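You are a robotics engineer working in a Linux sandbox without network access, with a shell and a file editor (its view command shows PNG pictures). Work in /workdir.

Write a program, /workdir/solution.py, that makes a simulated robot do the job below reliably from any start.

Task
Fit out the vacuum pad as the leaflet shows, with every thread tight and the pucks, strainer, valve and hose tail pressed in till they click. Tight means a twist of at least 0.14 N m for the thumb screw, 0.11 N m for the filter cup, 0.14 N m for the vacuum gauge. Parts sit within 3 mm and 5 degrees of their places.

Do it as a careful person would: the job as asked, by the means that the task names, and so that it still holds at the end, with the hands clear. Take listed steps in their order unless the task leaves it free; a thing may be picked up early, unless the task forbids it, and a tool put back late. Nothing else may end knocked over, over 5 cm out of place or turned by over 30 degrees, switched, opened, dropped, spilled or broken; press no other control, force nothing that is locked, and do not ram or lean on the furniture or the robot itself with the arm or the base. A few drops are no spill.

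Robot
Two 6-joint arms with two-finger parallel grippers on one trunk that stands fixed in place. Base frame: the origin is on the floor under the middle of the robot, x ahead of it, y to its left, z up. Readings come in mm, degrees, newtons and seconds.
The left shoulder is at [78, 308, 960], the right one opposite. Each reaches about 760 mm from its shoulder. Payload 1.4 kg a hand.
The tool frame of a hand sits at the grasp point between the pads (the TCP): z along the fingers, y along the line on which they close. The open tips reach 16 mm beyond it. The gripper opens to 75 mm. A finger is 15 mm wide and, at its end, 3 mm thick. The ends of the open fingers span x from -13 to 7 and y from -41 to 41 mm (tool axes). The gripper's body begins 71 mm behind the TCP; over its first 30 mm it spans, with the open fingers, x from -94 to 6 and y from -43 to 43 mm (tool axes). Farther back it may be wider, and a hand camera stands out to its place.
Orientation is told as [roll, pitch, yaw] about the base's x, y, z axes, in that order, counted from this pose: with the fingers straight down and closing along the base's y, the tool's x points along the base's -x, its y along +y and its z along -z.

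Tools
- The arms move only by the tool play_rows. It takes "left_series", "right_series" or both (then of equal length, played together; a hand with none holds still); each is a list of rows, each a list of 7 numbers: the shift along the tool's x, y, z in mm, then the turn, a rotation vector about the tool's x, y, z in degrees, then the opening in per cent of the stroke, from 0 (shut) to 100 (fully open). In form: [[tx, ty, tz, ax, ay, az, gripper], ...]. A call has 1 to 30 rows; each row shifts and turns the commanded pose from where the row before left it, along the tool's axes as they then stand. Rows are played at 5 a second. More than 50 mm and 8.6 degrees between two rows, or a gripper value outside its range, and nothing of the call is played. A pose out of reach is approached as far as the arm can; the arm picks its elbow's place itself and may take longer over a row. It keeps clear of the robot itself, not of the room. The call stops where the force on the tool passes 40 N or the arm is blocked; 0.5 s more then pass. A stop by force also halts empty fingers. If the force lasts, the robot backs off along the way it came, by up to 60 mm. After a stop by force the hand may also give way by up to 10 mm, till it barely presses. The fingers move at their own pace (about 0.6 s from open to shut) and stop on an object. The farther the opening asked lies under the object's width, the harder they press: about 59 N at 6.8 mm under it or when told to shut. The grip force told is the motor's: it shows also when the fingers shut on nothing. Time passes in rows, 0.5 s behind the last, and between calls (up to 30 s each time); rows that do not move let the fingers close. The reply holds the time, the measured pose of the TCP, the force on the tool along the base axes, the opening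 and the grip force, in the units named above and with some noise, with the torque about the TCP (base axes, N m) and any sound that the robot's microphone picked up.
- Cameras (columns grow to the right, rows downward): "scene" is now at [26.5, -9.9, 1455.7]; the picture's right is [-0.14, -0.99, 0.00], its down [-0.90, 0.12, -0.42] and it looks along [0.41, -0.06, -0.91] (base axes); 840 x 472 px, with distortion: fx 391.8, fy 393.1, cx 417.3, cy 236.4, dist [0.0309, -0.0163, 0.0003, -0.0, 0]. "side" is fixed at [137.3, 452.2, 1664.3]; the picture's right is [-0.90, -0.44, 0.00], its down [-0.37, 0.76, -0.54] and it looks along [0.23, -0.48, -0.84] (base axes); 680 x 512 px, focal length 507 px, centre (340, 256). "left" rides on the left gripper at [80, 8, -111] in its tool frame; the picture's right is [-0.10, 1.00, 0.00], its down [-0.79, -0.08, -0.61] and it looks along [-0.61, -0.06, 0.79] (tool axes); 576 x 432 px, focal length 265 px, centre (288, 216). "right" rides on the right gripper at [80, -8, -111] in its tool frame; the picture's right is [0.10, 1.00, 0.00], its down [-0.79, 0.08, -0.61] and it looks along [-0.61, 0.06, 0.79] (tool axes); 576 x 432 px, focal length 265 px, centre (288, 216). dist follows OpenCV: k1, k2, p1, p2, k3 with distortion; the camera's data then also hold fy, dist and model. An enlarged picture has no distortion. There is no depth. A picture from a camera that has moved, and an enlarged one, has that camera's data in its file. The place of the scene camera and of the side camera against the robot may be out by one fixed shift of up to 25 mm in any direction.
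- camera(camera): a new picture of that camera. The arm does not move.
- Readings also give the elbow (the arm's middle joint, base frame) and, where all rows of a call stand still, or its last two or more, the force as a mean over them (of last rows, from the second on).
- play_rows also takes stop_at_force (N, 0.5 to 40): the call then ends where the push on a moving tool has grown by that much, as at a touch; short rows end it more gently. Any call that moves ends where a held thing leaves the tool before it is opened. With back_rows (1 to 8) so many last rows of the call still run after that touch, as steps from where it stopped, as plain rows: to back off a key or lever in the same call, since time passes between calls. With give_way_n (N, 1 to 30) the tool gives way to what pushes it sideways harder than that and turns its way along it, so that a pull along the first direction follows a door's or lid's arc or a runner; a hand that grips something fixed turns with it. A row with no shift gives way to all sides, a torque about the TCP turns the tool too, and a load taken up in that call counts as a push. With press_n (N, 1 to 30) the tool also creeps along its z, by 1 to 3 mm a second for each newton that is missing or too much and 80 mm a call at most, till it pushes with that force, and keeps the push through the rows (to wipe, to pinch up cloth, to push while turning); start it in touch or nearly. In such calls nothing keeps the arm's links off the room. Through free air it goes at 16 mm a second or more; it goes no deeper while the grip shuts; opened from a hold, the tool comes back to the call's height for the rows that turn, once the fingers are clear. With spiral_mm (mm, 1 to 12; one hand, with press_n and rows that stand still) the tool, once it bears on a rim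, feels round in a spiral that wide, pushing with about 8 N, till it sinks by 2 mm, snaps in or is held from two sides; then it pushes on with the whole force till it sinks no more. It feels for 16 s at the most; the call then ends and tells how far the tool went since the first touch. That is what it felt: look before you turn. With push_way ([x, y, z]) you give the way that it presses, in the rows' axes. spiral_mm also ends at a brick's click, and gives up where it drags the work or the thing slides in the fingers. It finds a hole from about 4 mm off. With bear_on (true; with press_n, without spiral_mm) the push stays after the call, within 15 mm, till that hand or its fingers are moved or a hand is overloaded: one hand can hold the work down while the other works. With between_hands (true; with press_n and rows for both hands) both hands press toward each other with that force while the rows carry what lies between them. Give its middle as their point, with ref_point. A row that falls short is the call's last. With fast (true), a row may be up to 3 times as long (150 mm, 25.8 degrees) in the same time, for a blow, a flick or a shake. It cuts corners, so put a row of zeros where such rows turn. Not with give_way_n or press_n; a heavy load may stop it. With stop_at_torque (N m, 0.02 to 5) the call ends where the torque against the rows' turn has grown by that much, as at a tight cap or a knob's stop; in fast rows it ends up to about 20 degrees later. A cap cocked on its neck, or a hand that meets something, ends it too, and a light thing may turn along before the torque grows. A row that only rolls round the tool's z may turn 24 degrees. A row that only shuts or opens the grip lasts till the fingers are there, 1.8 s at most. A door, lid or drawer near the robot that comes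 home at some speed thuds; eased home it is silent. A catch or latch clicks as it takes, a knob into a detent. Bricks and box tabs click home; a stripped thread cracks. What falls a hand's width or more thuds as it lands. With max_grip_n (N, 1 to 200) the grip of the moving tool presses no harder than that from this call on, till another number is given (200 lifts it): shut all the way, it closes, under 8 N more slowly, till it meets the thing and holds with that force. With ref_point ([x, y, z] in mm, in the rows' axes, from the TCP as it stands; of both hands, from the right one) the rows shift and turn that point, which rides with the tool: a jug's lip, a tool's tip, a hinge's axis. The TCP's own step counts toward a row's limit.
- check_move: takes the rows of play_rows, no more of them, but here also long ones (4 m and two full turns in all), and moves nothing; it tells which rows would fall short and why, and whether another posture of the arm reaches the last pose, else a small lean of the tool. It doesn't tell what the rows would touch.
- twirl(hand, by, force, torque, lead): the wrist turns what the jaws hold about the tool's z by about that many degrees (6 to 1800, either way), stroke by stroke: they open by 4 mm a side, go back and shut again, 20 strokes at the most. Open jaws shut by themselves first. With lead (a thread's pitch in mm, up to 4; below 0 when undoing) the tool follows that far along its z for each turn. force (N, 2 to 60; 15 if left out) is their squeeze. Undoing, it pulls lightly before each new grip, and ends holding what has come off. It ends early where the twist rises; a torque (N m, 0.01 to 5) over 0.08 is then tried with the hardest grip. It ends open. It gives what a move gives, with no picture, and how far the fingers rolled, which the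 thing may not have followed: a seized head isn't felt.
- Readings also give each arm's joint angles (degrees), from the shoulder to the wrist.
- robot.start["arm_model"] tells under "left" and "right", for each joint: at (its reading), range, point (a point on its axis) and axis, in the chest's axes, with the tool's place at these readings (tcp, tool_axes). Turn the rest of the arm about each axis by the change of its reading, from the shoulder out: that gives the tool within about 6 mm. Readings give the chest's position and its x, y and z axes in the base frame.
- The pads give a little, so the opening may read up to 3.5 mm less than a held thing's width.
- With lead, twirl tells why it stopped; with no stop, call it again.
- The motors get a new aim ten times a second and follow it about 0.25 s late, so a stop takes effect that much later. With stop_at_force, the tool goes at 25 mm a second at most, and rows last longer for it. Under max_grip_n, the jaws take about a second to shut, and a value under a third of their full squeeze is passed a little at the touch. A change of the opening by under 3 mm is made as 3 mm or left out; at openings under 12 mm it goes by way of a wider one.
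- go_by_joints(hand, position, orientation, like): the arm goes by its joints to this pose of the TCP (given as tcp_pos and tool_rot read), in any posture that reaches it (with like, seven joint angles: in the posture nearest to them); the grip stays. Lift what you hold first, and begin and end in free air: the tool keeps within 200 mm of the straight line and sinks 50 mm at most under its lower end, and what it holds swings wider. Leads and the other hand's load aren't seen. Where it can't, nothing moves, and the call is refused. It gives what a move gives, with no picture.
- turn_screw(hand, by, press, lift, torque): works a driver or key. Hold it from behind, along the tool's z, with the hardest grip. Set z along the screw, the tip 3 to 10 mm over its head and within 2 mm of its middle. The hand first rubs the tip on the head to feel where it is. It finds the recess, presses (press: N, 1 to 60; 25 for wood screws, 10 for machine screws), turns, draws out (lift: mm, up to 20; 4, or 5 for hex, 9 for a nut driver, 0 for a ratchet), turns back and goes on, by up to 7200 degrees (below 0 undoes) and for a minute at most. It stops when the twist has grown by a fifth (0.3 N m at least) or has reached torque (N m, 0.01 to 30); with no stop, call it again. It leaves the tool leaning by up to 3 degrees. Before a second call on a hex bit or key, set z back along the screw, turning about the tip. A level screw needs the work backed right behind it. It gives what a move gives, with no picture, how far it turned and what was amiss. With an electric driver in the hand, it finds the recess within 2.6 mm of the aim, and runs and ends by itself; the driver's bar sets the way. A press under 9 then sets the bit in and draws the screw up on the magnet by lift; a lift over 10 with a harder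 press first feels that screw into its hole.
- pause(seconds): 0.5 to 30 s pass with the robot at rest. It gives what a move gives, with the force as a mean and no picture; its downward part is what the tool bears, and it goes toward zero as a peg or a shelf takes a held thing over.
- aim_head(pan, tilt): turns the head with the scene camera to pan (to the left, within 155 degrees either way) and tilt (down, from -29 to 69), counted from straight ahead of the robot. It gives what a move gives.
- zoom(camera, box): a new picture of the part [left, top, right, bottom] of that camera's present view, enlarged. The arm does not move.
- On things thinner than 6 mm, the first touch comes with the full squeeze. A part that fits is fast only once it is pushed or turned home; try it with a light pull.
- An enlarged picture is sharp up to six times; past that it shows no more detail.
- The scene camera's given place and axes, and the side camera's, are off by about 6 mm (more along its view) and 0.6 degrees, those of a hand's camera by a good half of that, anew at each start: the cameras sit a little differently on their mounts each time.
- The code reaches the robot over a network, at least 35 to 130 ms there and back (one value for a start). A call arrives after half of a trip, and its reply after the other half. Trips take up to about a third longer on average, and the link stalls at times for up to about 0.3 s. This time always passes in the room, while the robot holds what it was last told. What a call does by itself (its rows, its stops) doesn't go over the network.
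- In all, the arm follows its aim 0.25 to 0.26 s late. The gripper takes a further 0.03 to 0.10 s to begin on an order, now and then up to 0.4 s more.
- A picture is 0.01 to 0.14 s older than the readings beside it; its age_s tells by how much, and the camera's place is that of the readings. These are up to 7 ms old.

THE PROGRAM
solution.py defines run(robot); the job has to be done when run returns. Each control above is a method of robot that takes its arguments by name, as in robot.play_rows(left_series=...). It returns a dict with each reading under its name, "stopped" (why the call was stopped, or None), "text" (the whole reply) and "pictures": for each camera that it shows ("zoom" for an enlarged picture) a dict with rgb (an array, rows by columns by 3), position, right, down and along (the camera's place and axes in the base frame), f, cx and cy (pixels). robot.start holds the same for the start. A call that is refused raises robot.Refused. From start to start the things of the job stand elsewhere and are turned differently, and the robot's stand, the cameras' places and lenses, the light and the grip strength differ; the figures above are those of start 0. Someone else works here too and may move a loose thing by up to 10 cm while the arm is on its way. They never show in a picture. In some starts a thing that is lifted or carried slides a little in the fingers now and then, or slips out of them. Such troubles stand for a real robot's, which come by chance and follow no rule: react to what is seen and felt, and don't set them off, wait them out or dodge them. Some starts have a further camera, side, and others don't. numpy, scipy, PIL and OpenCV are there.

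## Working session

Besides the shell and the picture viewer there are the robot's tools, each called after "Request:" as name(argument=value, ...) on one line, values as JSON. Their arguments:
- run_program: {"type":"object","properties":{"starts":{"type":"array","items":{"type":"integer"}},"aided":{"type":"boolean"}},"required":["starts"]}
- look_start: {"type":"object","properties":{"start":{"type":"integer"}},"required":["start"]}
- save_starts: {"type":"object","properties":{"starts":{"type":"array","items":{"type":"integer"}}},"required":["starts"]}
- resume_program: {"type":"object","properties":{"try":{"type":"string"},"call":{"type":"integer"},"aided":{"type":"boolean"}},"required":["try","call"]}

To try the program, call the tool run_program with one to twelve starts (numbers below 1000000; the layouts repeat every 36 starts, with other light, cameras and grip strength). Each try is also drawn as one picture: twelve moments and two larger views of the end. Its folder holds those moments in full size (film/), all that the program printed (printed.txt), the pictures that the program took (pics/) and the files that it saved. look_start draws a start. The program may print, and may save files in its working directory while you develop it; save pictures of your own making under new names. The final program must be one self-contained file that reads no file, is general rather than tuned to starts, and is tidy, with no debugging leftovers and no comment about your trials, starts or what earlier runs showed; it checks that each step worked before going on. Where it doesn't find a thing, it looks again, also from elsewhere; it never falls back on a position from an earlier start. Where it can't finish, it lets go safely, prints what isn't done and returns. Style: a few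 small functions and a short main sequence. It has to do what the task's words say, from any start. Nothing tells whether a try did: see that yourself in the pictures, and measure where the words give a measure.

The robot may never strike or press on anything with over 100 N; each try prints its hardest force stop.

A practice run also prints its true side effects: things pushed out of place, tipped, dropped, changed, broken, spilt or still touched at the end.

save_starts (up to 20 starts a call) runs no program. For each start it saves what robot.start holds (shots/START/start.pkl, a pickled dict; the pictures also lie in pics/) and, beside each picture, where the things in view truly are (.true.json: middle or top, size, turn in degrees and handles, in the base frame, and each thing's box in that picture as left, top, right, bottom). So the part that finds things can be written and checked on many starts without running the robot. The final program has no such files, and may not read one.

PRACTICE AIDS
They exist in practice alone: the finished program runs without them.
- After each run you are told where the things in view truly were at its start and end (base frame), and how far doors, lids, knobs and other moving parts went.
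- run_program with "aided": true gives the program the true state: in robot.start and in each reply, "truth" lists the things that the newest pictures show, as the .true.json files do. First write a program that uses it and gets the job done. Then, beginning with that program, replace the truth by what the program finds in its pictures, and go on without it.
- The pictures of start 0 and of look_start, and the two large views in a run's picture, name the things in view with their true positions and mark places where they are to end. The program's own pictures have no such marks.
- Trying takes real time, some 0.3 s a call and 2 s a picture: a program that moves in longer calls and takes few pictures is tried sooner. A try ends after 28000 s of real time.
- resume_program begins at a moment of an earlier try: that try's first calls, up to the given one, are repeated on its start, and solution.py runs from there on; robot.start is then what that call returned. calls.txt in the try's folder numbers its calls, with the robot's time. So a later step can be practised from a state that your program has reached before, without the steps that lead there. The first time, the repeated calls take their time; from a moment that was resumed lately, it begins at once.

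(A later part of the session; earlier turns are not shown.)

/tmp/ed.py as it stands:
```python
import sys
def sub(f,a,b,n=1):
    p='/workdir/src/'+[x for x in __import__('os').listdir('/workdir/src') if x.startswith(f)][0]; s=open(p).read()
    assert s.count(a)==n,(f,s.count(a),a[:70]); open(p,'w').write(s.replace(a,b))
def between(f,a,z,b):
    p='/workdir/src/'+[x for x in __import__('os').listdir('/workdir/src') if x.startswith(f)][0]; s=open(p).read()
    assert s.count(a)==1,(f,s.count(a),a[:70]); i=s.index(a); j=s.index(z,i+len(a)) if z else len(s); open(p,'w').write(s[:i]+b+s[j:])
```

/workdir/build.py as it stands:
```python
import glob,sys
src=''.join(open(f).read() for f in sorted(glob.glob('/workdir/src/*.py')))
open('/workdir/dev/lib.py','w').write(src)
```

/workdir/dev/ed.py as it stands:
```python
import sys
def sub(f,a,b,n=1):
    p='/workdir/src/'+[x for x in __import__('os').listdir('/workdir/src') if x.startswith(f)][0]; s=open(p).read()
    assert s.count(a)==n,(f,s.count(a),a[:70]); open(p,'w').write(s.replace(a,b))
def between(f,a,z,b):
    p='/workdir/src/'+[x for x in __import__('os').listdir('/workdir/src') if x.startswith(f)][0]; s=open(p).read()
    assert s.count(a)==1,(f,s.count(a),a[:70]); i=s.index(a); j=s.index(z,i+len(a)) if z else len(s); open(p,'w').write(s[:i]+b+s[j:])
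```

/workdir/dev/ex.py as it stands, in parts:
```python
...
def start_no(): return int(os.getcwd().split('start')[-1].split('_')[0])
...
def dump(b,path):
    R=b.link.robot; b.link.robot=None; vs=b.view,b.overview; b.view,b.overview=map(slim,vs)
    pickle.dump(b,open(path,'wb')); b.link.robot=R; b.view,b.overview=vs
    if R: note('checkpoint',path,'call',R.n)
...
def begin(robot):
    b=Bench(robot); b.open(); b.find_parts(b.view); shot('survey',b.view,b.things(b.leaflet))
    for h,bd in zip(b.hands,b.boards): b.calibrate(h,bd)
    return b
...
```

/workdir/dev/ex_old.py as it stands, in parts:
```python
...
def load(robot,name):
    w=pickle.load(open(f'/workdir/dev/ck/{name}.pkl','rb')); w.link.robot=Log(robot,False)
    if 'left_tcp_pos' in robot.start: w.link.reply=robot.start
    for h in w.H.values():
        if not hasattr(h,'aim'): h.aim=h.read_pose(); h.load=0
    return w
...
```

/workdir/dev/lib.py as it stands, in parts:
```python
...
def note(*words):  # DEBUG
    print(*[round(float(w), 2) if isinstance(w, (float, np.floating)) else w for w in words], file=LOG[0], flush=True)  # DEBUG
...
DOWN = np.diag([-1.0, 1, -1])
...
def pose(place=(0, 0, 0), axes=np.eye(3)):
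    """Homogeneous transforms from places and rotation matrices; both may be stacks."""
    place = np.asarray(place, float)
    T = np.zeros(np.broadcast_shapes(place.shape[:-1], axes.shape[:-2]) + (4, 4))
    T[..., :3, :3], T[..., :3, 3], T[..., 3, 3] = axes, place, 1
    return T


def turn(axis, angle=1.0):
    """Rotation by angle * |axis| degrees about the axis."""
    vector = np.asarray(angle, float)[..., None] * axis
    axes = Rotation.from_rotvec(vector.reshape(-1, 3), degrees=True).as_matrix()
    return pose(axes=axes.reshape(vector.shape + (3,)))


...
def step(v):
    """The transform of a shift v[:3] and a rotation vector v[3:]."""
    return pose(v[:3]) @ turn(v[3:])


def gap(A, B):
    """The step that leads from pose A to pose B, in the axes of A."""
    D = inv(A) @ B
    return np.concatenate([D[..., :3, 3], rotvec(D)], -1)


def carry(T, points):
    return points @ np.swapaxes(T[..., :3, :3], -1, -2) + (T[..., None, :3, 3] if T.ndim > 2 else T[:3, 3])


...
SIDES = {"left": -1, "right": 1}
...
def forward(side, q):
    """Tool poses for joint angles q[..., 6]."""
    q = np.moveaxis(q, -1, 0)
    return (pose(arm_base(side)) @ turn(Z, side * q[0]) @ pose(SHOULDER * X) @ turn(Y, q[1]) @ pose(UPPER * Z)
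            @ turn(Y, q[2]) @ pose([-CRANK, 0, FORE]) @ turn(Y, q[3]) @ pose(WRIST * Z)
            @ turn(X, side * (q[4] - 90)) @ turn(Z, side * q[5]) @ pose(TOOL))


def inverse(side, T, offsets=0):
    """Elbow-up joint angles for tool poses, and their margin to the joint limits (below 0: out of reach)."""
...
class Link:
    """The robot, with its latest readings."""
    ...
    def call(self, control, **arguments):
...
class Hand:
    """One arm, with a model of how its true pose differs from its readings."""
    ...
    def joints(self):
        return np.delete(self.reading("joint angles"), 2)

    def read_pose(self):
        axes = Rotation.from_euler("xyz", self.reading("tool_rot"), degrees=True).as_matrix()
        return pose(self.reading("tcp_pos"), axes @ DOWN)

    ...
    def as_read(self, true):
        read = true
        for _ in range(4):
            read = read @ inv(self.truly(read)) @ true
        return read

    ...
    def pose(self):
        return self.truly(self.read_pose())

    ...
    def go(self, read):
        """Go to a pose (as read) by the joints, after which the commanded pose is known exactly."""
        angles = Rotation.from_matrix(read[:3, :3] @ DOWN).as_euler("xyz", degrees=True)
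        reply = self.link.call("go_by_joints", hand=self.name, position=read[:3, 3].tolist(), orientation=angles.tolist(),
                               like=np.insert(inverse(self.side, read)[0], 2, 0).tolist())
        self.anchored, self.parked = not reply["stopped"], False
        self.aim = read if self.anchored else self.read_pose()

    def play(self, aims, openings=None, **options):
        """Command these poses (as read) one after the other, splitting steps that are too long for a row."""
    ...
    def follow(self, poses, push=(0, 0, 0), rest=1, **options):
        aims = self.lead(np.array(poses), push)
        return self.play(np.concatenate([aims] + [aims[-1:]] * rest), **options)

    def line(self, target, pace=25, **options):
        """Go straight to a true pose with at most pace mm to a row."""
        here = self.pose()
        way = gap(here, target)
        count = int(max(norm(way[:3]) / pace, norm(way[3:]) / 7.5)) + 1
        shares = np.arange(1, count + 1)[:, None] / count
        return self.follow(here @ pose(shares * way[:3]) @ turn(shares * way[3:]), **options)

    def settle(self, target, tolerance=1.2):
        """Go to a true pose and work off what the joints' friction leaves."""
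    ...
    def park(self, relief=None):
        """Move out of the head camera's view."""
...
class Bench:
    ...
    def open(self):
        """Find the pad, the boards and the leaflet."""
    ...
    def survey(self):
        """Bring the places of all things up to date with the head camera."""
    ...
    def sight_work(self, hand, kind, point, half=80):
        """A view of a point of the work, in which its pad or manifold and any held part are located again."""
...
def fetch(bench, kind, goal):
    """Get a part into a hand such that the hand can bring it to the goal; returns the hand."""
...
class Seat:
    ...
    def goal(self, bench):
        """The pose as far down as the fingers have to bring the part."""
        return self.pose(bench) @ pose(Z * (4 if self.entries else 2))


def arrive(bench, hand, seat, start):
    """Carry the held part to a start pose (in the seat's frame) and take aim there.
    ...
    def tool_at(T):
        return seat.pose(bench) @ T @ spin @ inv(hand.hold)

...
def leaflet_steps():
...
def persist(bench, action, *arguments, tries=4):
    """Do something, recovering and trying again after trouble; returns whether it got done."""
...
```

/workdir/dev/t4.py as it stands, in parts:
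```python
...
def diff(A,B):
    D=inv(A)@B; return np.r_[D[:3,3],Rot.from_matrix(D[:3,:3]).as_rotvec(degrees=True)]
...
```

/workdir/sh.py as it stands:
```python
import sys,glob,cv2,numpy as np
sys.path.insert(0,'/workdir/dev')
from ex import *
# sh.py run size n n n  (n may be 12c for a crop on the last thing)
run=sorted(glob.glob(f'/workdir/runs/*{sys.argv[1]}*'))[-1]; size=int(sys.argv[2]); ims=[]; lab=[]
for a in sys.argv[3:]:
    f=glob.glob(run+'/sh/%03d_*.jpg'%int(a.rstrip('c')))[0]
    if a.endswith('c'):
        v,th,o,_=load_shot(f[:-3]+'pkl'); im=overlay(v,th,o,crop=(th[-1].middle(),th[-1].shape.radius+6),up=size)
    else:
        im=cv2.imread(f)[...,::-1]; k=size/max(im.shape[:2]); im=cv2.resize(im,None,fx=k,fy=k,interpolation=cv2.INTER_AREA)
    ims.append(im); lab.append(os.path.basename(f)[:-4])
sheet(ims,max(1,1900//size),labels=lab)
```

```bash
cd /workdir; cat > solution.py <<'E'
import sys; sys.path.insert(0,'/workdir/dev')
from ex import *
def air(robot):
    link=Link(robot); rng=np.random.default_rng(0); out={}
    H=[Hand(link,k) for k in SIDES]
    for h in H: h.park()
    for h,T0 in ((H[0],pose([380,30,870],DOWN)@turn(Z,50)),(H[1],pose([360,-130,880],DOWN)@turn(Z,-20)@turn(Y,15))):
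        h.go(T0)
        def prof(name,aim):
            at=lambda hs: pose(aim+np.outer(hs,Z))@T0
            def wound(hs,w):
                P=at(hs); q=inverse(h.side,P)[0]; return forward(h.side,q+np.outer(w,[1,0,0,1,1,1]))@inv(forward(h.side,q))@P
            if name=='A': h.follow(at([9,9,6,3,0]))
            if name=='B': h.follow(at([10,20,21,18,15,12,9,6,3,0]))
            if name=='C': h.play(wound([10,20,20,20,18,15,12,9,6,3,0,0],[-1,-2,-2,-1,0,0,0,0,0,0,0,0]))
            if name=='D': h.play(wound([12,24,24,24,18,12,6,0,0],[-1,-2,-2,-1,0,0,0,0,0]))
            if name=='E': h.play(wound([8,14,14,14,12,10.5,9,7.5,6,4.5,3,1.5,0,0],[-1,-2,-2,-1,0,0,0,0,0,0,0,0,0,0]))
            if name=='F': h.play(wound([10,20,20,18,15,12,9,6,3,0,0],[-1,-2,-2,-1.75,-1.5,-1.2,-.9,-.6,-.3,0,0]))
            if name=='G': h.play(wound([14,14,14,0,0,0],[-2,-2,0,0,0,0]))
        for name in 'ABCDEFG':
            E=[]
            for k in range(11):
                aim=rng.normal(size=3)*[1,1,.5]; prof(name,aim); E.append(np.r_[h.read_pose()[:3,3]-T0[:3,3]-aim,h.joints()-inverse(h.side,pose(aim)@T0)[0]])
            E=np.array(E[1:]); note(h.name,name,'mean',E.mean(0).round(2),'sd',np.array2string(E.std(0),precision=2)); out[h.name,name]=E
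        h.park()
    pickle.dump(out,open('air.pkl','wb'))
def spiral(robot):
    b=begin(robot); persist(b,prepare); b.survey(); dump(b,'/workdir/dev/ck/e8.pkl'); seat=leaflet_steps()[3]
    h=fetch(b,'puck',seat.goal(b)); tool_at,offset=arrive(b,h,seat,pose(18*Z))
    for k in range(10):
        o=carry(turn(Z,137*k),(1.5+k%3)*X); h.settle(tool_at(pose(o+12*Z))); a=offset(); t=b.link.reply['time']
        r=b.link.call('play_rows',**{h.name+'_series':[[0,0,0,0,0,0,0]]*2},press_n=4,spiral_mm=4,push_way=(h.aim[:3,:3].T@-Z).tolist())
        note('spiral',a[:3],offset()[:3],r['time']-t,r['stopped'],[l for l in r['text'].split('\n') if 'touch' in l]); h.aim=h.read_pose(); h.anchored=False
        h.line(pose(16*Z)@h.pose()); h.go(h.as_read(tool_at(pose(18*Z)))); b.sight_work(h,'pad',seat.pose(b)[:3,3])
@safe
def run(robot):
    (spiral if start_no()==8 else air)(robot)
E
```

```text
(no output)
```

Request:
run_program(starts=[8,44])

```text
start 8: the program ran to its end; ended at 444 s after 215 calls; force stops 0; side effects: vp puck1 is still touched; picture: runs/035_start8/film.png
truly, at the start (base frame, mm): vacuum pad middle [430.0, -90.0, 758.0], turned -90.0 degrees; long seal strip middle [429.0, 278.0, 764.0], turned -91.0 degrees; long seal strip middle [460.0, 236.0, 764.0], turned -90.0 degrees; short seal strip middle [460.0, 192.0, 764.0], turned -90.0 degrees; short seal strip middle [460.0, 148.0, 764.0], turned -90.0 degrees; wooden fence middle [460.0, 100.0, 770.0], turned 0.0 degrees; manifold block middle [509.0, -434.0, 778.0], turned -122.0 degrees; filter cartridge middle [382.0, -326.0, 770.0], turned -160.0 degrees; thumb screw middle [320.0, -400.0, 767.0], turned -90.0 degrees; thumb screw middle [320.0, -455.0, 767.0],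 turned -90.0 degrees; bronze strainer middle [320.0, -345.0, 758.0], turned -90.0 degrees; support puck middle [351.0, 319.0, 748.0], turned -167.0 degrees; support puck middle [398.0, 368.0, 748.0], turned -178.0 degrees; support puck middle [276.0, 77.0, 750.0], turned 90.0 degrees; support puck middle [253.0, 189.0, 748.0], turned 16.0 degrees; filter cup middle [428.0, -261.0, 778.0], turned 77.0 degrees
truly, at the end (base frame, mm): vacuum pad middle [380.0, -90.0, 758.0], turned -90.0 degrees; long seal strip middle [429.0, 278.0, 764.0], turned -91.0 degrees; long seal strip middle [460.0, 236.0, 764.0], turned -90.0 degrees; short seal strip middle [460.0, 192.0, 764.0], turned -90.0 degrees; short seal strip middle [460.0, 148.0, 764.0], turned -90.0 degrees; wooden fence middle [460.0, 100.0, 770.0], turned 0.0 degrees; manifold block middle [509.0, -434.0, 778.0], turned -122.0 degrees; filter cartridge middle [382.0, -326.0, 770.0], turned -160.0 degrees; thumb screw middle [320.0, -400.0, 767.0], turned -90.0 degrees; thumb screw middle [320.0, -455.0, 767.0], turned -90.0 degrees; bronze strainer middle [320.0, -345.0, 758.0], turned -90.0 degrees; support puck middle [329.0, -97.0, 781.0], turned 18.0 degrees; support puck middle [399.0, -16.0, 788.0], turned 89.0 degrees; support puck middle [276.0, 77.0, 750.0], turned 90.0 degrees; support puck middle [253.0, 189.0, 748.0], turned 16.0 degrees; filter cup middle [428.0, -261.0, 778.0], turned 77.0 degrees
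cpu 78

start 44: the program ran to its end; ended at 411 s after 160 calls; force stops 0; side effects: none; picture: runs/035_start44/film.png
truly, at the start (base frame, mm): vacuum pad middle [430.0, -90.0, 758.0], turned -90.0 degrees; long seal strip middle [429.0, 278.0, 764.0], turned -91.0 degrees; long seal strip middle [460.0, 236.0, 764.0], turned -90.0 degrees; short seal strip middle [460.0, 192.0, 764.0], turned -90.0 degrees; short seal strip middle [460.0, 148.0, 764.0], turned -90.0 degrees; wooden fence middle [460.0, 100.0, 770.0], turned 0.0 degrees; manifold block middle [509.0, -434.0, 778.0], turned -122.0 degrees; filter cartridge middle [382.0, -326.0, 770.0], turned -160.0 degrees; thumb screw middle [320.0, -400.0, 767.0], turned -90.0 degrees; thumb screw middle [320.0, -455.0, 767.0], turned -90.0 degrees; bronze strainer middle [320.0, -345.0, 758.0], turned -90.0 degrees; support puck middle [351.0, 319.0, 748.0], turned -167.0 degrees; support puck middle [398.0, 368.0, 748.0], turned -178.0 degrees; support puck middle [276.0, 77.0, 750.0], turned 90.0 degrees; support puck middle [253.0, 189.0, 748.0], turned 16.0 degrees; filter cup middle [428.0, -261.0, 778.0], turned 77.0 degrees
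truly, at the end (base frame, mm): vacuum pad middle [430.0, -90.0, 758.0], turned -90.0 degrees; long seal strip middle [429.0, 278.0, 764.0], turned -91.0 degrees; long seal strip middle [460.0, 236.0, 764.0], turned -90.0 degrees; short seal strip middle [460.0, 192.0, 764.0], turned -90.0 degrees; short seal strip middle [460.0, 148.0, 764.0], turned -90.0 degrees; wooden fence middle [460.0, 100.0, 770.0], turned 0.0 degrees; manifold block middle [509.0, -434.0, 778.0], turned -122.0 degrees; filter cartridge middle [382.0, -326.0, 770.0], turned -160.0 degrees; thumb screw middle [320.0, -400.0, 767.0], turned -90.0 degrees; thumb screw middle [320.0, -455.0, 767.0], turned -90.0 degrees; bronze strainer middle [320.0, -345.0, 758.0], turned -90.0 degrees; support puck middle [351.0, 319.0, 748.0], turned -167.0 degrees; support puck middle [398.0, 368.0, 748.0], turned -178.0 degrees; support puck middle [276.0, 77.0, 750.0], turned 90.0 degrees; support puck middle [253.0, 189.0, 748.0], turned 16.0 degrees; filter cup middle [428.0, -261.0, 778.0], turned 77.0 degrees
cpu 1
```

```bash
cd /workdir; cat runs/035_start44/log.txt;  cut -c1-330 runs/035_start8/log.txt | grep -v "^found\|#"
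```

```text
left A mean [-0.9  1.  -2.  -0.   0.   0.5 -0.2  0.  -0. ] sd [0.41 0.61 1.36 0.06 0.17 0.17 0.13 0.   0.1 ]
left B mean [-0.2  0.7 -1.8 -0.1  0.1  0.3 -0.2  0.  -0. ] sd [0.59 0.73 1.78 0.08 0.19 0.27 0.23 0.03 0.11]
left C mean [ 1.8  0.1  2.1 -0.2  0.1 -0.6  0.3 -0.3 -0.4] sd [0.46 0.57 2.25 0.06 0.29 0.36 0.26 0.07 0.09]
left D mean [ 2.3 -0.3  3.2 -0.2 -0.  -0.7  0.4 -0.3 -0.4] sd [0.45 0.43 1.67 0.07 0.22 0.23 0.19 0.09 0.06]
left E mean [ 2.2 -0.7  3.3 -0.2  0.2 -1.1  0.6 -0.2 -0.3] sd [0.46 0.68 2.16 0.04 0.28 0.15 0.08 0.1  0.09]
left F mean [ 3.4 -0.8  2.5 -0.3  0.3 -1.1  0.5 -0.3 -0.5] sd [0.74 0.41 2.23 0.07 0.27 0.24 0.13 0.12 0.16]
left G mean [ 4.  -0.   0.4 -0.4  0.7 -1.3  0.5 -0.2 -0.5] sd [0.64 0.61 2.14 0.07 0.28 0.36 0.25 0.1  0.08]
right A mean [-0.6 -0.4 -2.   0.   0.1  0.4 -0.3  0.1 -0. ] sd [0.53 0.55 1.03 0.08 0.13 0.17 0.14 0.04 0.09]
right B mean [ 0.   0.5 -0.9  0.1  0.3 -0.2  0.1  0.   0. ] sd [0.56 0.24 0.77 0.07 0.15 0.21 0.15 0.04 0.06]
right C mean [ 3.   1.7  4.1 -0.2  0.1 -1.3  0.7 -0.5 -0.3] sd [0.62 0.4  1.14 0.06 0.2  0.19 0.09 0.09 0.11]
right D mean [ 4.8  2.4  3.9 -0.2  0.6 -2.1  1.  -0.5 -0.3] sd [0.51 0.26 1.08 0.07 0.24 0.2  0.11 0.05 0.07]
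right E mean [ 6.4  2.8  5.5 -0.2  1.1 -3.3  1.8 -0.4 -0.4] sd [0.86 0.38 1.68 0.06 0.24 0.51 0.4  0.11 0.08]
right F mean [ 6.8  3.2  6.4 -0.3  1.2 -3.7  2.1 -0.6 -0.4] sd [0.61 0.27 1.48 0.06 0.15 0.24 0.17 0.14 0.09]
right G mean [ 6.5  3.7  5.9 -0.1  1.1 -3.5  1.9 -0.5 -0.3] sd [0.74 0.59 1.23 0.09 0.14 0.29 0.2  0.09 0.12]
calibrated left [17.7  4.5  1.4  2.7  3.5  1.5  1.8  2.9  5.2  3.6  2.3] 11
calibrated right [31.   7.3  3.3  2.8  1.4  2.4  0.8  1.4  3.1  3.7  2. ] 10
 work pad 0.69 [-0.   1.  -0.8  0.1 -0.1  0.1]
drag 50.36 7.6 [-48.2  -1.5   0.6]
checkpoint /workdir/dev/ck/e8.pkl call 90
 rest/lean 0.83 0.89 8.1 [-1.1  0.2  4.4]
 seen puck 0.83 [1.  0.6 0.1] 0.04
take puck left 2.37 tilt 0.04 20.0 36.0
 seen puck 0.82 [ 0.3 -0.9  0.1] 0.07
 grip 19.0 [ 0.6 -0.7  2.   0.3 -0.1 -0.2]
 held 0.8 [-0.9  1.   0.1 -1.1 -0.6 -0. ]
set down 19.11 [400.8 -92.7 797.3] tilt 49.91 51.0
 rest/lean 0.79 0.85 5.96 [-0.7  0.4  5.3]
 seen puck 0.79 [ 0.5  1.4 -0.1] 0.09
take puck left 2.45 tilt 0.09 20.0 36.0
 seen puck 0.78 [ 1.1 -0.9  0. ] 0.07
 grip 18.8 [-0.2  0.3  0.9 -0.2  0.1 -0.1]
 held 0.84 [ 0.   0.7  0.2  5.1 -0.1  0. ]
set down 18.45 [324.6 -90.8 797.6] tilt 45.78 51.0
 rest/lean 0.84 0.84 49.87 [-0.2  0.1  0.6]
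 seen puck 0.84 [-0.9 -0.   0.6] 50.61
take puck right 6.31 tilt 30.61 20.0 36.0
 seen puck 0.82 [0.2 0.9 0. ] 50.34
 grip 18.5 [-0.1  0.3  0.6 -0.1  0.1 -0. ]
 held 0.79 [-0.6 -0.5 -1.  -0.  -2.9 -0. ]
arrive puck 1.34 tilt 17.07
 work pad 0.58 [ 0.5 -1.2  0.3 -0.1  0.1 -0.3]
 held 0.78 [-0.   0.   0.  -0.   0.4 -0. ]
spiral [ 1.8 -0.8  9.8] [-0.6  1.8  2.5] 9.3 stopped in row 2 (right hand): it sank and bears again, or is held from two sides; the commanded pose is now the measured one ['the right tool went since the first touch: [-2.1, 0.1, -6.8]']
 work pad 0.58 [-0.   0.6  0.7 -0.   0.1  0.1]
 held 0.77 [-0.1  0.   0.  -0.  -0.   0. ]
spiral [-0.5  2.8 10.5] [0.2 0.2 2.3] 14.6 stopped in row 2 (right hand): it sank and bears again, or is held from two sides; the commanded pose is now the measured one ['the right tool went since the first touch: [-2.0, -3.7, -6.4]']
 work pad 0.59 [-0.8  0.9 -0.3 -0.1 -0.1  0.2]
 held 0.75 [ 0.  -0.   0.1 -0.  -0.5 -0. ]
spiral [ 1.3 -3.4 12. ] [ 2.8 -5.7  8.7] 17.4 None ['the right tool went since the first touch: [0.5, -0.1, -0.1]']
 work pad 0.58 [-0.6  0.3  0.2  0.  -0.  -0. ]
 held 0.73 [ 0.  -0.   0.  -0.  -0.1 -0. ]
spiral [ 2.5  2.2 11.5] [5.5 1.5 8.4] 17.8 None ['the right tool went since the first touch: [1.0, 0.4, 0.0]']
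 work pad 0.58 [ 0.2 -0.3  0.3  0.  -0.  -0.1]
 held 0.79 [-0.   0.   0.  -0.   0.2  0. ]
spiral [-3.4 -1.3 10.1] [4.8 1.9 7.9] 18.4 None ['the right tool went since the first touch: [0.3, -0.1, -0.1]']
 work pad 0.59 [-0.3 -0.  -0.7 -0.1  0.1  0. ]
 held 0.75 [ 0.1 -0.   0.1 -0.  -0.4 -0. ]
spiral [ 2.4 -2.1 12.6] [1.9 0.  2.3] 18.2 None ['the right tool went since the first touch: [0.1, 0.3, 0.0]']
 work pad 0.57 [ 0.4 -0.7  0.9  0.1  0.1 -0.1]
 held 0.78 [-0.   0.   0.1 -0.   0.  -0. ]
spiral [-0.3  1.3 11.2] [7.1 5.2 7.6] 18.4 None ['the right tool went since the first touch: [0.1, -0.1, -0.1]']
 work pad 0.59 [-0.5  0.6 -0.7 -0.1 -0.   0.1]
 held 0.74 [ 0.   0.   0.1  0.  -0.3 -0. ]
spiral [-1.  -1.9 10.9] [ 1.9 -0.5  3.1] 15.6 stopped in row 2 (right hand): it sank and bears again, or is held from two sides; the commanded pose is now the measured one ['the right tool went since the first touch: [2.4, 1.5, -6.1]']
 work pad 0.59 [-0.2 -0.2 -0.3 -0.  -0.   0. ]
 held 0.76 [0.  0.  0.1 0.  0.1 0. ]
spiral [ 5.9  2.6 11.5] [8.8 4.2 8.9] 17.8 None ['the right tool went since the first touch: [1.3, -0.2, 0.0]']
 work pad 0.58 [ 1.2  0.7  0.9  0.1 -0.1 -0. ]
 held 0.76 [ 0.   0.   0.  -0.  -0.3 -0. ]
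spiral [-1.   1.6 11.6] [2.1 2.5 7.8] 17.8 None ['the right tool went since the first touch: [0.6, 0.5, 0.0]']
 work pad 0.58 [ 0.7 -1.  -0.1  0.  -0.1 -0.2]
 held 0.79 [-0.  -0.   0.   0.   0.3 -0. ]
```

```bash
cd /workdir; python3 - <<'E'
import pickle,numpy as np
np.set_printoptions(precision=1,suppress=True,linewidth=200,floatmode='fixed',sign=' ')
D=pickle.load(open('runs/035_start44/air.pkl','rb'))
for k in 'BCDE':
    E=D['right',k]; print(k,'x',E[:,0],'z',E[:,2],'J3',E[:,5])
for k in 'BCF':
    E=D['left',k]; print(k,'x',E[:,0],'z',E[:,2],'J3',E[:,5])
E
sed -n 40,44p runs/035_start44/calls.txt | cut -c1-900
```

```text
B x [-0.3 -0.6 -0.2 -0.2 -0.5  0.4 -0.5  0.4  1.2  0.5] z [-1.3 -0.4 -0.5 -0.7 -1.2 -0.5 -3.0 -0.7 -0.8 -0.2] J3 [-0.3  0.0  0.1 -0.0 -0.3 -0.2 -0.1 -0.3 -0.7 -0.3]
C x [ 2.6  1.8  2.1  2.8  3.4  3.4  3.0  3.5  3.8  3.5] z [ 5.2  2.0  5.1  4.8  5.2  3.8  3.6  2.2  5.1  4.0] J3 [-1.1 -1.1 -1.0 -1.4 -1.5 -1.4 -1.4 -1.3 -1.5 -1.6]
D x [ 3.8  4.3  4.5  5.0  4.7  5.0  5.3  5.2  4.2  5.5] z [ 5.1  4.6  3.9  4.9  2.1  4.9  4.3  4.3  2.1  2.8] J3 [-1.8 -1.8 -2.3 -2.3 -2.1 -2.2 -2.1 -2.3 -2.0 -2.4]
E x [ 4.8  6.0  5.5  5.6  6.7  6.4  7.0  7.2  7.2  7.6] z [ 2.7  5.5  5.3  4.2  7.2  3.4  5.4  5.3  8.5  7.1] J3 [-2.3 -3.0 -2.7 -2.9 -3.5 -3.3 -3.6 -3.7 -3.9 -3.8]
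B x [-1.5  0.6 -0.6 -0.3 -0.4 -0.4  0.2  0.6 -0.3 -0.3] z [-2.2  0.0 -4.0  0.0  0.2 -2.5 -2.7  0.5 -2.9 -4.6] J3 [ 0.4 -0.2  0.6  0.3  0.4  0.4  0.2 -0.1  0.2  0.5]
C x [ 1.6  1.5  2.1  1.2  1.2  1.6  2.3  1.7  2.4  2.4] z [-1.1  2.3  2.0 -1.1  1.5  0.5  6.2  1.9  3.6  5.0] J3 [-0.5  0.1 -0.7 -0.2 -0.2 -0.5 -0.8 -1.0 -1.1 -0.9]
F x [ 3.2  2.4  3.6  3.8  3.7  2.4  2.5  4.6  3.6  4.3] z [ 3.9  1.1  3.7  5.3  1.8 -0.1 -2.3  4.7  2.8  3.9] J3 [-1.0 -0.9 -1.0 -1.2 -1.2 -0.9 -0.9 -1.7 -1.3 -1.3]
40 99.0 s play_rows
41 101.4 s play_rows
42 103.8 s play_rows
43 106.3 s play_rows
44 108.7 s play_rows
```

```bash
cd /workdir; head -c 1200 dev/conv.py; cat > solution.py <<'E'
import sys; sys.path.insert(0,'/workdir/dev')
from ex import *
@safe
def run(robot):
    link=Link(robot); H=[Hand(link,k) for k in SIDES]; h=H[1]; T0=pose([340,-300,950],DOWN)
    def test(name,A,n,calls=1,**o):
        h.go(T0); a=h.read_pose()
        for c in range(calls): h.play([T0@step(np.array(v,float)) for v in A]*n,**o)
        note(name,gap(T0,a),gap(T0,h.read_pose()))
    Zr=[0]*6
    test('x+ry',[[45,0,0,0,8,0],Zr],10)
    test('x only',[[45,0,0,0,0,0],Zr],10)
    test('ry only',[[0,0,0,0,8,0],Zr],10)
    test('y+rz',[[0,45,0,0,0,8],Zr],10)
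    test('fast',[[90,0,0,0,16,0],[90,0,0,0,16,0],Zr,Zr],3,fast=True)
    test('small calls',[[0,0,-10,0,0,0],Zr],1,20)
    test('small rot calls',[[0,0,0,1,1,1],Zr],1,20)
    test('small both calls',[[4,4,-10,1,1,1],Zr],1,20)
    test('small both one call',[[4,4,-10,1,1,1],Zr],15)
    test('rxry',[[0,0,0,5,5,0],[0,0,0,5,0,3],Zr],10)
E
```

```text
from ex import *
import copy
b0=undump('dev/ck/b2.pkl')
for s in (0,3,5,6,7,8,9,11):
    st,log=pickle.load(open(f'runs/008_start{s}/log.pkl','rb')); v,T,truth=pickle.load(open(f'dev/sv{s}.pkl','rb')); b=copy.copy(b0)
    L=about(v.eye,swing(T[:3,2],Z)); v=b.view=View(v.rgb,L@v.C,v.focal,v.centre,v.white); b.pad=Thing('pad',L@T); b.table=b.pad.T[2,3]-37; m=b.pad.middle()*[1,1,0]+b.table*Z
    b.boards=[find_fixture(v,k+' board',m-285*SIDES[k]*Y,[b.pad]) for k in SIDES]; b.centre=np.mean([x.T[:3,3] for x in b.boards],0)
    o=b.overview=view_of([r for n,k,r in log if n=='camera'][0]['pictures']['scene'],v.C); o.white=v.white
    b.leaflet=find_fixture(o,'leaflet',b.centre+185*X,[b.pad]); b.hands=copy.deepcopy(b0.hands); b.link=b.hands[0].link
    tp=[l for l in open('dev/truth.txt').read().split(f'== {s} ')[1].split('\n== ')[0].split('\n') if 'vacuum pad' in l][0]; tp=np.array(eval(tp[tp.index('['):tp.index(']')+1]))
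    for h in b.hands: h.errors=np.zeros(22); h.errors[6:9]=b.pad.middle()-tp
    dump(b,f'dev/ck/b{s}.pkl')
```

Request:
run_program(starts=[8])

```text
start 8: the program ran to its end; ended at 102 s after 77 calls; force stops 0; side effects: none; picture: runs/036_start8/film.png
truly, at the start (base frame, mm): vacuum pad middle [430.0, -90.0, 758.0], turned -90.0 degrees; long seal strip middle [429.0, 278.0, 764.0], turned -91.0 degrees; long seal strip middle [460.0, 236.0, 764.0], turned -90.0 degrees; short seal strip middle [460.0, 192.0, 764.0], turned -90.0 degrees; short seal strip middle [460.0, 148.0, 764.0], turned -90.0 degrees; wooden fence middle [460.0, 100.0, 770.0], turned 0.0 degrees; manifold block middle [509.0, -434.0, 778.0], turned -122.0 degrees; filter cartridge middle [382.0, -326.0, 770.0], turned -160.0 degrees; thumb screw middle [320.0, -400.0, 767.0], turned -90.0 degrees; thumb screw middle [320.0, -455.0, 767.0], turned -90.0 degrees; bronze strainer middle [320.0, -345.0, 758.0], turned -90.0 degrees; support puck middle [351.0, 319.0, 748.0], turned -167.0 degrees; support puck middle [398.0, 368.0, 748.0], turned -178.0 degrees; support puck middle [276.0, 77.0, 750.0], turned 90.0 degrees; support puck middle [253.0, 189.0, 748.0], turned 16.0 degrees; filter cup middle [428.0, -261.0, 778.0], turned 77.0 degrees
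truly, at the end (base frame, mm): vacuum pad middle [430.0, -90.0, 758.0], turned -90.0 degrees; long seal strip middle [429.0, 278.0, 764.0], turned -91.0 degrees; long seal strip middle [460.0, 236.0, 764.0], turned -90.0 degrees; short seal strip middle [460.0, 192.0, 764.0], turned -90.0 degrees; short seal strip middle [460.0, 148.0, 764.0], turned -90.0 degrees; wooden fence middle [460.0, 100.0, 770.0], turned 0.0 degrees; manifold block middle [509.0, -434.0, 778.0], turned -122.0 degrees; filter cartridge middle [382.0, -326.0, 770.0], turned -160.0 degrees; thumb screw middle [320.0, -400.0, 767.0], turned -90.0 degrees; thumb screw middle [320.0, -455.0, 767.0], turned -90.0 degrees; bronze strainer middle [320.0, -345.0, 758.0], turned -90.0 degrees; support puck middle [351.0, 319.0, 748.0], turned -167.0 degrees; support puck middle [398.0, 368.0, 748.0], turned -178.0 degrees; support puck middle [276.0, 77.0, 750.0], turned 90.0 degrees; support puck middle [253.0, 189.0, 748.0], turned 16.0 degrees; filter cup middle [428.0, -261.0, 778.0], turned 77.0 degrees
cpu 0
```

```bash
cd /workdir; cat runs/036_start8/log.txt
```

```text
x+ry [-1.9  1.2 -1.   0.   0.2  0. ] [ 1.1 -1.1  2.2  0.1  0.3  0.1]
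x only [ 1.2 -0.3  1.9  0.1  0.2 -0.1] [ 0.3  0.8 -3.7  0.1 -0.2  0. ]
ry only [-0.7  0.5 -2.7  0.1 -0.4  0. ] [-0.8 -0.1  1.4  0.1  0.8 -0. ]
y+rz [-0.5  0.6  1.9  0.1  0.8 -0.2] [-0.8 -0.1  2.6  0.1  0.   0.2]
fast [ 0.   0.2  2.4  0.1  0.2 -0. ] [-3.4 -0.2 -3.6  0.1  0.1  0.1]
small calls [-0.8  0.1  0.9  0.   0.4  0. ] [-2.   0.2 -1.3  0.1 -0.2  0.1]
small rot calls [-1.9  0.7 -1.2  0.1 -0.1  0. ] [ 0.7 -0.4  0.4  0.2  0.6  0.2]
small both calls [ 0.4 -0.5  0.5  0.2  0.5  0.2] [ 0.   0.6 -1.   0.3  0.1 -0. ]
small both one call [ 0.4  0.6 -0.4  0.3  0.1 -0. ] [-0.6 -0.1 -1.7  0.3 -0.1  0. ]
rxry [-0.7  0.  -1.6  0.3 -0.1  0. ] [-1.7  0.5  2.1  0.5  0.6 -0. ]
```

```bash
cd /workdir; cat > solution.py <<'E'
import sys; sys.path.insert(0,'/workdir/dev')
from ex import *
@safe
def run(robot):
    link=Link(robot); H=[Hand(link,k) for k in SIDES]; h=H[1]; H[0].park(); T0=pose([360,-130,880],DOWN)@turn(Z,-20)@turn(Y,15)
    def rows(r,n): 
        for k in range(n): link.call('play_rows',right_series=[list(r)+[100]]*30)
    for r in ([.04,0,0,0,0,0],[.14,0,0,0,0,0],[0,0,0,0,0,.04]):
        h.go(T0); rows(r,5); note(r,gap(T0,h.read_pose()))
    at=lambda hs: pose(np.outer(hs,Z))@T0
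    def wound(hs,w):
        P=at(hs); q=inverse(h.side,P)[0]; return forward(h.side,q+np.outer(w,[1,0,0,1,1,1]))@inv(forward(h.side,q))@P
    W=wound([8,14,14,14,12,10.5,9,7.5,6,4.5,3,1.5,0,0],[-1,-2,-2,-1,0,0,0,0,0,0,0,0,0,0]); note(inverse(1,T0)); note(gap(np.vstack([T0[None],W[:-1]]),W).round(3).tolist())
    for name,A,n in (('E',W,16),('E twice',np.vstack([W,W]),8),('E no wind',at([8,14,14,14,12,10.5,9,7.5,6,4.5,3,1.5,0,0]),16)):
        h.go(T0); out=[]
        for k in range(n): r=h.play(A); out.append(h.read_pose()[:3,3]-T0[:3,3])
        note(name,np.array(out).T); note(r['text'])
E
```

```text
(no output)
```

Request:
run_program(starts=[44])

```text
start 44: the program ran to its end; ended at 265 s after 62 calls; force stops 0; side effects: none; picture: runs/037_start44/film.png
truly, at the start (base frame, mm): vacuum pad middle [430.0, -90.0, 758.0], turned -90.0 degrees; long seal strip middle [429.0, 278.0, 764.0], turned -91.0 degrees; long seal strip middle [460.0, 236.0, 764.0], turned -90.0 degrees; short seal strip middle [460.0, 192.0, 764.0], turned -90.0 degrees; short seal strip middle [460.0, 148.0, 764.0], turned -90.0 degrees; wooden fence middle [460.0, 100.0, 770.0], turned 0.0 degrees; manifold block middle [509.0, -434.0, 778.0], turned -122.0 degrees; filter cartridge middle [382.0, -326.0, 770.0], turned -160.0 degrees; thumb screw middle [320.0, -400.0, 767.0], turned -90.0 degrees; thumb screw middle [320.0, -455.0, 767.0], turned -90.0 degrees; bronze strainer middle [320.0, -345.0, 758.0], turned -90.0 degrees; support puck middle [351.0, 319.0, 748.0], turned -167.0 degrees; support puck middle [398.0, 368.0, 748.0], turned -178.0 degrees; support puck middle [276.0, 77.0, 750.0], turned 90.0 degrees; support puck middle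 [253.0, 189.0, 748.0], turned 16.0 degrees; filter cup middle [428.0, -261.0, 778.0], turned 77.0 degrees
truly, at the end (base frame, mm): vacuum pad middle [430.0, -90.0, 758.0], turned -90.0 degrees; long seal strip middle [429.0, 278.0, 764.0], turned -91.0 degrees; long seal strip middle [460.0, 236.0, 764.0], turned -90.0 degrees; short seal strip middle [460.0, 192.0, 764.0], turned -90.0 degrees; short seal strip middle [460.0, 148.0, 764.0], turned -90.0 degrees; wooden fence middle [460.0, 100.0, 770.0], turned 0.0 degrees; manifold block middle [509.0, -434.0, 778.0], turned -122.0 degrees; filter cartridge middle [382.0, -326.0, 770.0], turned -160.0 degrees; thumb screw middle [320.0, -400.0, 767.0], turned -90.0 degrees; thumb screw middle [320.0, -455.0, 767.0], turned -90.0 degrees; bronze strainer middle [320.0, -345.0, 758.0], turned -90.0 degrees; support puck middle [351.0, 319.0, 748.0], turned -167.0 degrees; support puck middle [398.0, 368.0, 748.0], turned -178.0 degrees; support puck middle [276.0, 77.0, 750.0], turned 90.0 degrees; support puck middle [253.0, 189.0, 748.0], turned 16.0 degrees; filter cup middle [428.0, -261.0, 778.0], turned 77.0 degrees
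cpu 0
```

```bash
cd /workdir; cut -c1-700 runs/037_start44/log.txt | grep -v "^left\|^chest\|^head"
```

```text
[0.04, 0, 0, 0, 0, 0] [-0.1 -0.4 -0.7  0.2 -0.6  0.3]
[0.14, 0, 0, 0, 0, 0] [14.2 -1.5  3.   0.3  0.7  0.2]
[0, 0, 0, 0, 0, 0.04] [ 0.4  1.9 -1.6  0.  -0.2  5.6]
(array([27.6, 43.4, 72. , 79.5, 88. ,  7.4]), np.float64(8.542153974431415))
[[-2.682, -3.379, -7.368, -1.364, -0.884, -0.075], [-3.284, -3.392, -5.559, -1.333, -0.925, -0.089], [0.0, -0.0, 0.0, 0.0, -0.0, 0.0], [4.737, 3.545, -0.252, 1.333, 0.925, 0.089], [4.255, 3.347, 1.588, 1.364, 0.884, 0.075], [-0.388, 0.0, 1.449, -0.0, -0.0, -0.0], [-0.388, -0.0, 1.449, 0.0, -0.0, -0.0], [-0.388, 0.0, 1.449, -0.0, -0.0, -0.0], [-0.388, 0.0, 1.449, 0.0, -0.0, -0.0], [-0.388, -0.0, 1.449, 0.0, -0.0, -0.0], [-0.388, 0.0, 1.449, 0.0, -0.0, -0.0], [-0.388, -0.0, 1.449, -0.0, 0.0, -0.0], [-0.388, 0.0, 1.449, 0.0, -0.0, 0.0], [-0.0, 0.0, 0.0, 0.0, -0.0, -0.0]]
E [[ 1.1  1.7  1.6  2.1  2.9  2.7  3.   2.8  4.   3.4  4.4  4.5  3.9  4.6  5.9  6.2]
 [-0.3  0.3  0.1  0.2  0.  -0.4  0.2 -0.3  0.4  0.1 -0.1  0.1 -0.1  0.5 -0.4 -0.9]
 [ 3.4  5.   5.1  6.3  6.9  8.   8.7  8.1  9.4  7.8  9.8  9.7 10.6 11.1 12.8 12.8]]
time: 159.0
right_tcp_pos: [366.2, -130.9, 892.8]
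right_tool_rot: [0.4, 14.4, 20.1]
right_ft_force: [0.5, 0.3, -0.4]
right_ft_torque: [0.01, 0.03, -0.03]
right_grip_width: 75.0
right_grasp_force: 0.1
right_joint angles: [27.1, 43.4, 0.0, 68.9, 82.0, 87.8, 6.8]
right_elbow: [239.0, -208.0, 1152.1]
right joints allow a turn about the tool's z of: [110.0, -130.0]
E twice [[ 0.9  1.7  3.   3.2  3.   4.6  4.2  5.4]
 [-0.6  0.3 -0.1  0.4 -0.5 -0.1 -0.2 -0.4]
 [ 3.2  5.   6.4  7.2  7.7 10.4 10.4 11.4]]
time: 209.6
right_tcp_pos: [365.4, -130.4, 891.4]
right_tool_rot: [0.4, 14.4, 20.1]
right_ft_force: [-0.6, -0.2, 0.3]
right_ft_torque: [-0.01, 0.02, 0.02]
right_grip_width: 75.0
right_grasp_force: 0.0
right_joint angles: [27.2, 43.4, 0.0, 69.1, 81.8, 87.8, 6.8]
right_elbow: [239.1, -207.9, 1152.0]
right joints allow a turn about the tool's z of: [110.0, -130.0]
E no wind [[1.3 0.9 1.1 1.4 1.2 1.2 1.5 1.9 1.6 1.5 1.9 1.9 2.3 2.5 2.2 2. ]
 [0.1 0.2 0.1 0.4 0.2 0.5 0.9 0.6 0.5 0.3 0.5 0.6 1.  1.1 0.9 1. ]
 [3.3 3.3 3.8 4.4 4.3 5.3 6.1 6.7 6.7 6.6 7.4 7.9 8.3 9.1 8.9 9.5]]
time: 265.2
right_tcp_pos: [362.0, -129.0, 889.5]
right_tool_rot: [0.3, 14.8, 20.2]
right_ft_force: [1.3, 0.7, 0.6]
right_ft_torque: [0.0, 0.02, 0.0]
right_grip_width: 75.0
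right_grasp_force: 0.0
right_joint angles: [27.6, 43.3, 0.0, 69.9, 81.4, 87.9, 7.1]
right_elbow: [238.2, -207.0, 1152.0]
right joints allow a turn about the tool's z of: [110.0, -130.0]
```

```bash
cd /workdir; cat > /tmp/e1.py <<'E'
import sys; sys.path.insert(0,'/workdir/dev')
from ed import *
between('e','''        path, widths = [self.aim], []''','''            if reply["stopped"]:
                self.aim, self.anchored''','''        rows = []
        for aim, self.opening in zip(aims, [self.opening] * len(aims) if openings is None else openings):
            way = gap(self.aim, aim)
            count = int(max(norm(way[:3]) / 49, norm(way[3:]) / 8.5) / (3 if options.get("fast") else 1)) + 1
            for target in [self.aim @ step(way * (k + 1) / count) for k in range(count)]:
                row = gap(self.aim, target)
                rows.append([*row[:3].round(1), *row[3:].round(2), min(100, self.opening / 0.75)])  # as fine as the robot takes it
                self.aim, self.parked = self.aim @ step(np.array(rows[-1][:6])), False
        for start in range(0, len(rows), 30):
            reply = self.link.call("play_rows", **{f"{self.name}_series": np.array(rows[start:start + 30]).tolist()}, **options)
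''')
E
python3 /tmp/e1.py; python3 build.py; cat > solution.py <<'E'
import sys; sys.path.insert(0,'/workdir/dev')
from ex import *
@safe
def run(robot):
    link=Link(robot); H=[Hand(link,k) for k in SIDES]; h=H[1]; H[0].park(); T0=pose([360,-130,850],DOWN)@turn(Z,-20); q0=inverse(1,T0)[0]; out={}
    for j in range(5):
        h.go(T0); e=np.eye(6)[j]; lever=(forward(1,q0+.01*e)-T0)[:3,3]/.01; r=[]
        for a in [-1.5,*np.arange(-1.2,1.5,.1)]:
            h.play([forward(1,q0+a*e)]); r.append((h.read_pose()-T0)[:3,3]@lever/(lever@lever))
        r=np.array(r); note('J',j+1,lever,'steps',np.rint(np.diff(r)*100).astype(int),'lag',np.rint((np.arange(-1.2,1.5,.1)-r[1:])*100).astype(int)[-8:])
    for j in (1,2):
        h.go(T0); e=np.eye(6)[j]; lever=(forward(1,q0+.01*e)-T0)[:3,3]/.01
        for rate in (.2,.5,1,3):
            r=[]
            for k in range(7):
                h.play([forward(1,q0+a*e) for a in [-3,-3,*np.arange(-3+rate,.01,rate),0]]); r.append((h.read_pose()-T0)[:3,3]@lever/(lever@lever))
            note('J',j+1,'rate',rate,np.rint(np.array(r)*100).astype(int))
E
```

```text
(no output)
```

Request:
run_program(starts=[44])

```text
start 44: the program ran to its end; ended at 262 s after 204 calls; force stops 0; side effects: none; picture: runs/038_start44/film.png
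truly, at the start (base frame, mm): vacuum pad middle [430.0, -90.0, 758.0], turned -90.0 degrees; long seal strip middle [429.0, 278.0, 764.0], turned -91.0 degrees; long seal strip middle [460.0, 236.0, 764.0], turned -90.0 degrees; short seal strip middle [460.0, 192.0, 764.0], turned -90.0 degrees; short seal strip middle [460.0, 148.0, 764.0], turned -90.0 degrees; wooden fence middle [460.0, 100.0, 770.0], turned 0.0 degrees; manifold block middle [509.0, -434.0, 778.0], turned -122.0 degrees; filter cartridge middle [382.0, -326.0, 770.0], turned -160.0 degrees; thumb screw middle [320.0, -400.0, 767.0], turned -90.0 degrees; thumb screw middle [320.0, -455.0, 767.0], turned -90.0 degrees; bronze strainer middle [320.0, -345.0, 758.0], turned -90.0 degrees; support puck middle [351.0, 319.0, 748.0], turned -167.0 degrees; support puck middle [398.0, 368.0, 748.0], turned -178.0 degrees; support puck middle [276.0, 77.0, 750.0], turned 90.0 degrees; support puck middle [253.0, 189.0, 748.0], turned 16.0 degrees; filter cup middle [428.0, -261.0, 778.0], turned 77.0 degrees
truly, at the end (base frame, mm): vacuum pad middle [430.0, -90.0, 758.0], turned -90.0 degrees; long seal strip middle [429.0, 278.0, 764.0], turned -91.0 degrees; long seal strip middle [460.0, 236.0, 764.0], turned -90.0 degrees; short seal strip middle [460.0, 192.0, 764.0], turned -90.0 degrees; short seal strip middle [460.0, 148.0, 764.0], turned -90.0 degrees; wooden fence middle [460.0, 100.0, 770.0], turned 0.0 degrees; manifold block middle [509.0, -434.0, 778.0], turned -122.0 degrees; filter cartridge middle [382.0, -326.0, 770.0], turned -160.0 degrees; thumb screw middle [320.0, -400.0, 767.0], turned -90.0 degrees; thumb screw middle [320.0, -455.0, 767.0], turned -90.0 degrees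; bronze strainer middle [320.0, -345.0, 758.0], turned -90.0 degrees; support puck middle [351.0, 319.0, 748.0], turned -167.0 degrees; support puck middle [398.0, 368.0, 748.0], turned -178.0 degrees; support puck middle [276.0, 77.0, 750.0], turned 90.0 degrees; support puck middle [253.0, 189.0, 748.0], turned 16.0 degrees; filter cup middle [428.0, -261.0, 778.0], turned 77.0 degrees
cpu 1
```

```bash
cd /workdir; cut -c1-700 runs/038_start44/log.txt
```

```text
J 1 [-3.   5.2  0. ] steps [19  2  2  1  5 14  1  6 20  8 11 13  8  7 10 16  6  7 16  6 11 23  8  0  5 25 10] lag [ 7  7 -6 -4  6 11 -4 -3]
J 2 [-1.7 -0.9 -5.7] steps [ 5  1  3 -1  0  1  3  0  0  3 -1  0  4  1 -2  3  0  3  2 46  8  1  7  0 -1  1 46] lag [52 54 63 65 76 86 96 59]
J 3 [-5.2 -2.8 -3.3] steps [-7  0  2  0  9 16 -1  5 31  2 18 -2  0  4  7 26 27 20 -3 16 22 -4  0  2 13 21  9] lag [-27 -40 -26 -16  -9 -12 -23 -22]
J 4 [-3.7 -2.   0.8] steps [-19   1  27   0  -3   0   7   0  43  -3  -2   0   3  40  -2  -2   0  27  -1  11  -3  28   0  -1  18   1  28] lag [ 5 18  0 10 20 12 21  3]
J 5 [ 1.4 -2.6 -0.1] steps [ 17   2   4  -3   0   2   0  20   0   0  20   0  43 -19   3  14  42  -8   0  15   0  15  -1  15   8  14   0] lag [38 48 43 55 49 51 47 57]
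J 2 rate 0.2 [-66 -60 -31 -77 -62 -61 -64]
J 2 rate 0.5 [-69 -51 -59 -72 -74 -62 -76]
J 2 rate 1 [-90 -64 -57 -56 -45 -47 -40]
J 2 rate 3 [-76 -69 -67 -78 -96 -67 -85]
J 3 rate 0.2 [-61 -43 -63 -65 -48 -62 -49]
J 3 rate 0.5 [-33 -49 -63 -32 -31 -40 -29]
J 3 rate 1 [-46 -44 -44 -57 -35 -38 -49]
J 3 rate 3 [-36 -47 -52 -63 -55 -46 -37]
```

```bash
cd /workdir; python3 sh.py 034_start12 470 7 9 12c 13c 14c 16c 17c 19c; ls runs/034_start12/film | head -20; tail -5 runs/034_start12/printed.txt | cut -c1-400
```

```text
00_0s.png
01_35s.png
02_59s.png
03_82s.png
04_101s.png
05_122s.png
06_155s.png
07_186s.png
08_219s.png
09_261s.png
10_336s.png
11_378s.png
True
0 manif ok 39; 1 screw FAIL 104; 2 screw FAIL 38; 3 puck FAIL 30; 4 puck FAIL 3; 5 puck FAIL 3; 6 puck FAIL 2; 7 strai FAIL 3; 8 long  FAIL 3; 9 short FAIL 3; 10 short FAIL 3; 11 long  FAIL 3; 12 fence FAIL 3; 13 cartr FAIL 3; 14 cup FAIL 3; 15 gauge FAIL 3; 16 hose  FAIL 3; 17 valve FAIL 3; cpu 85
```

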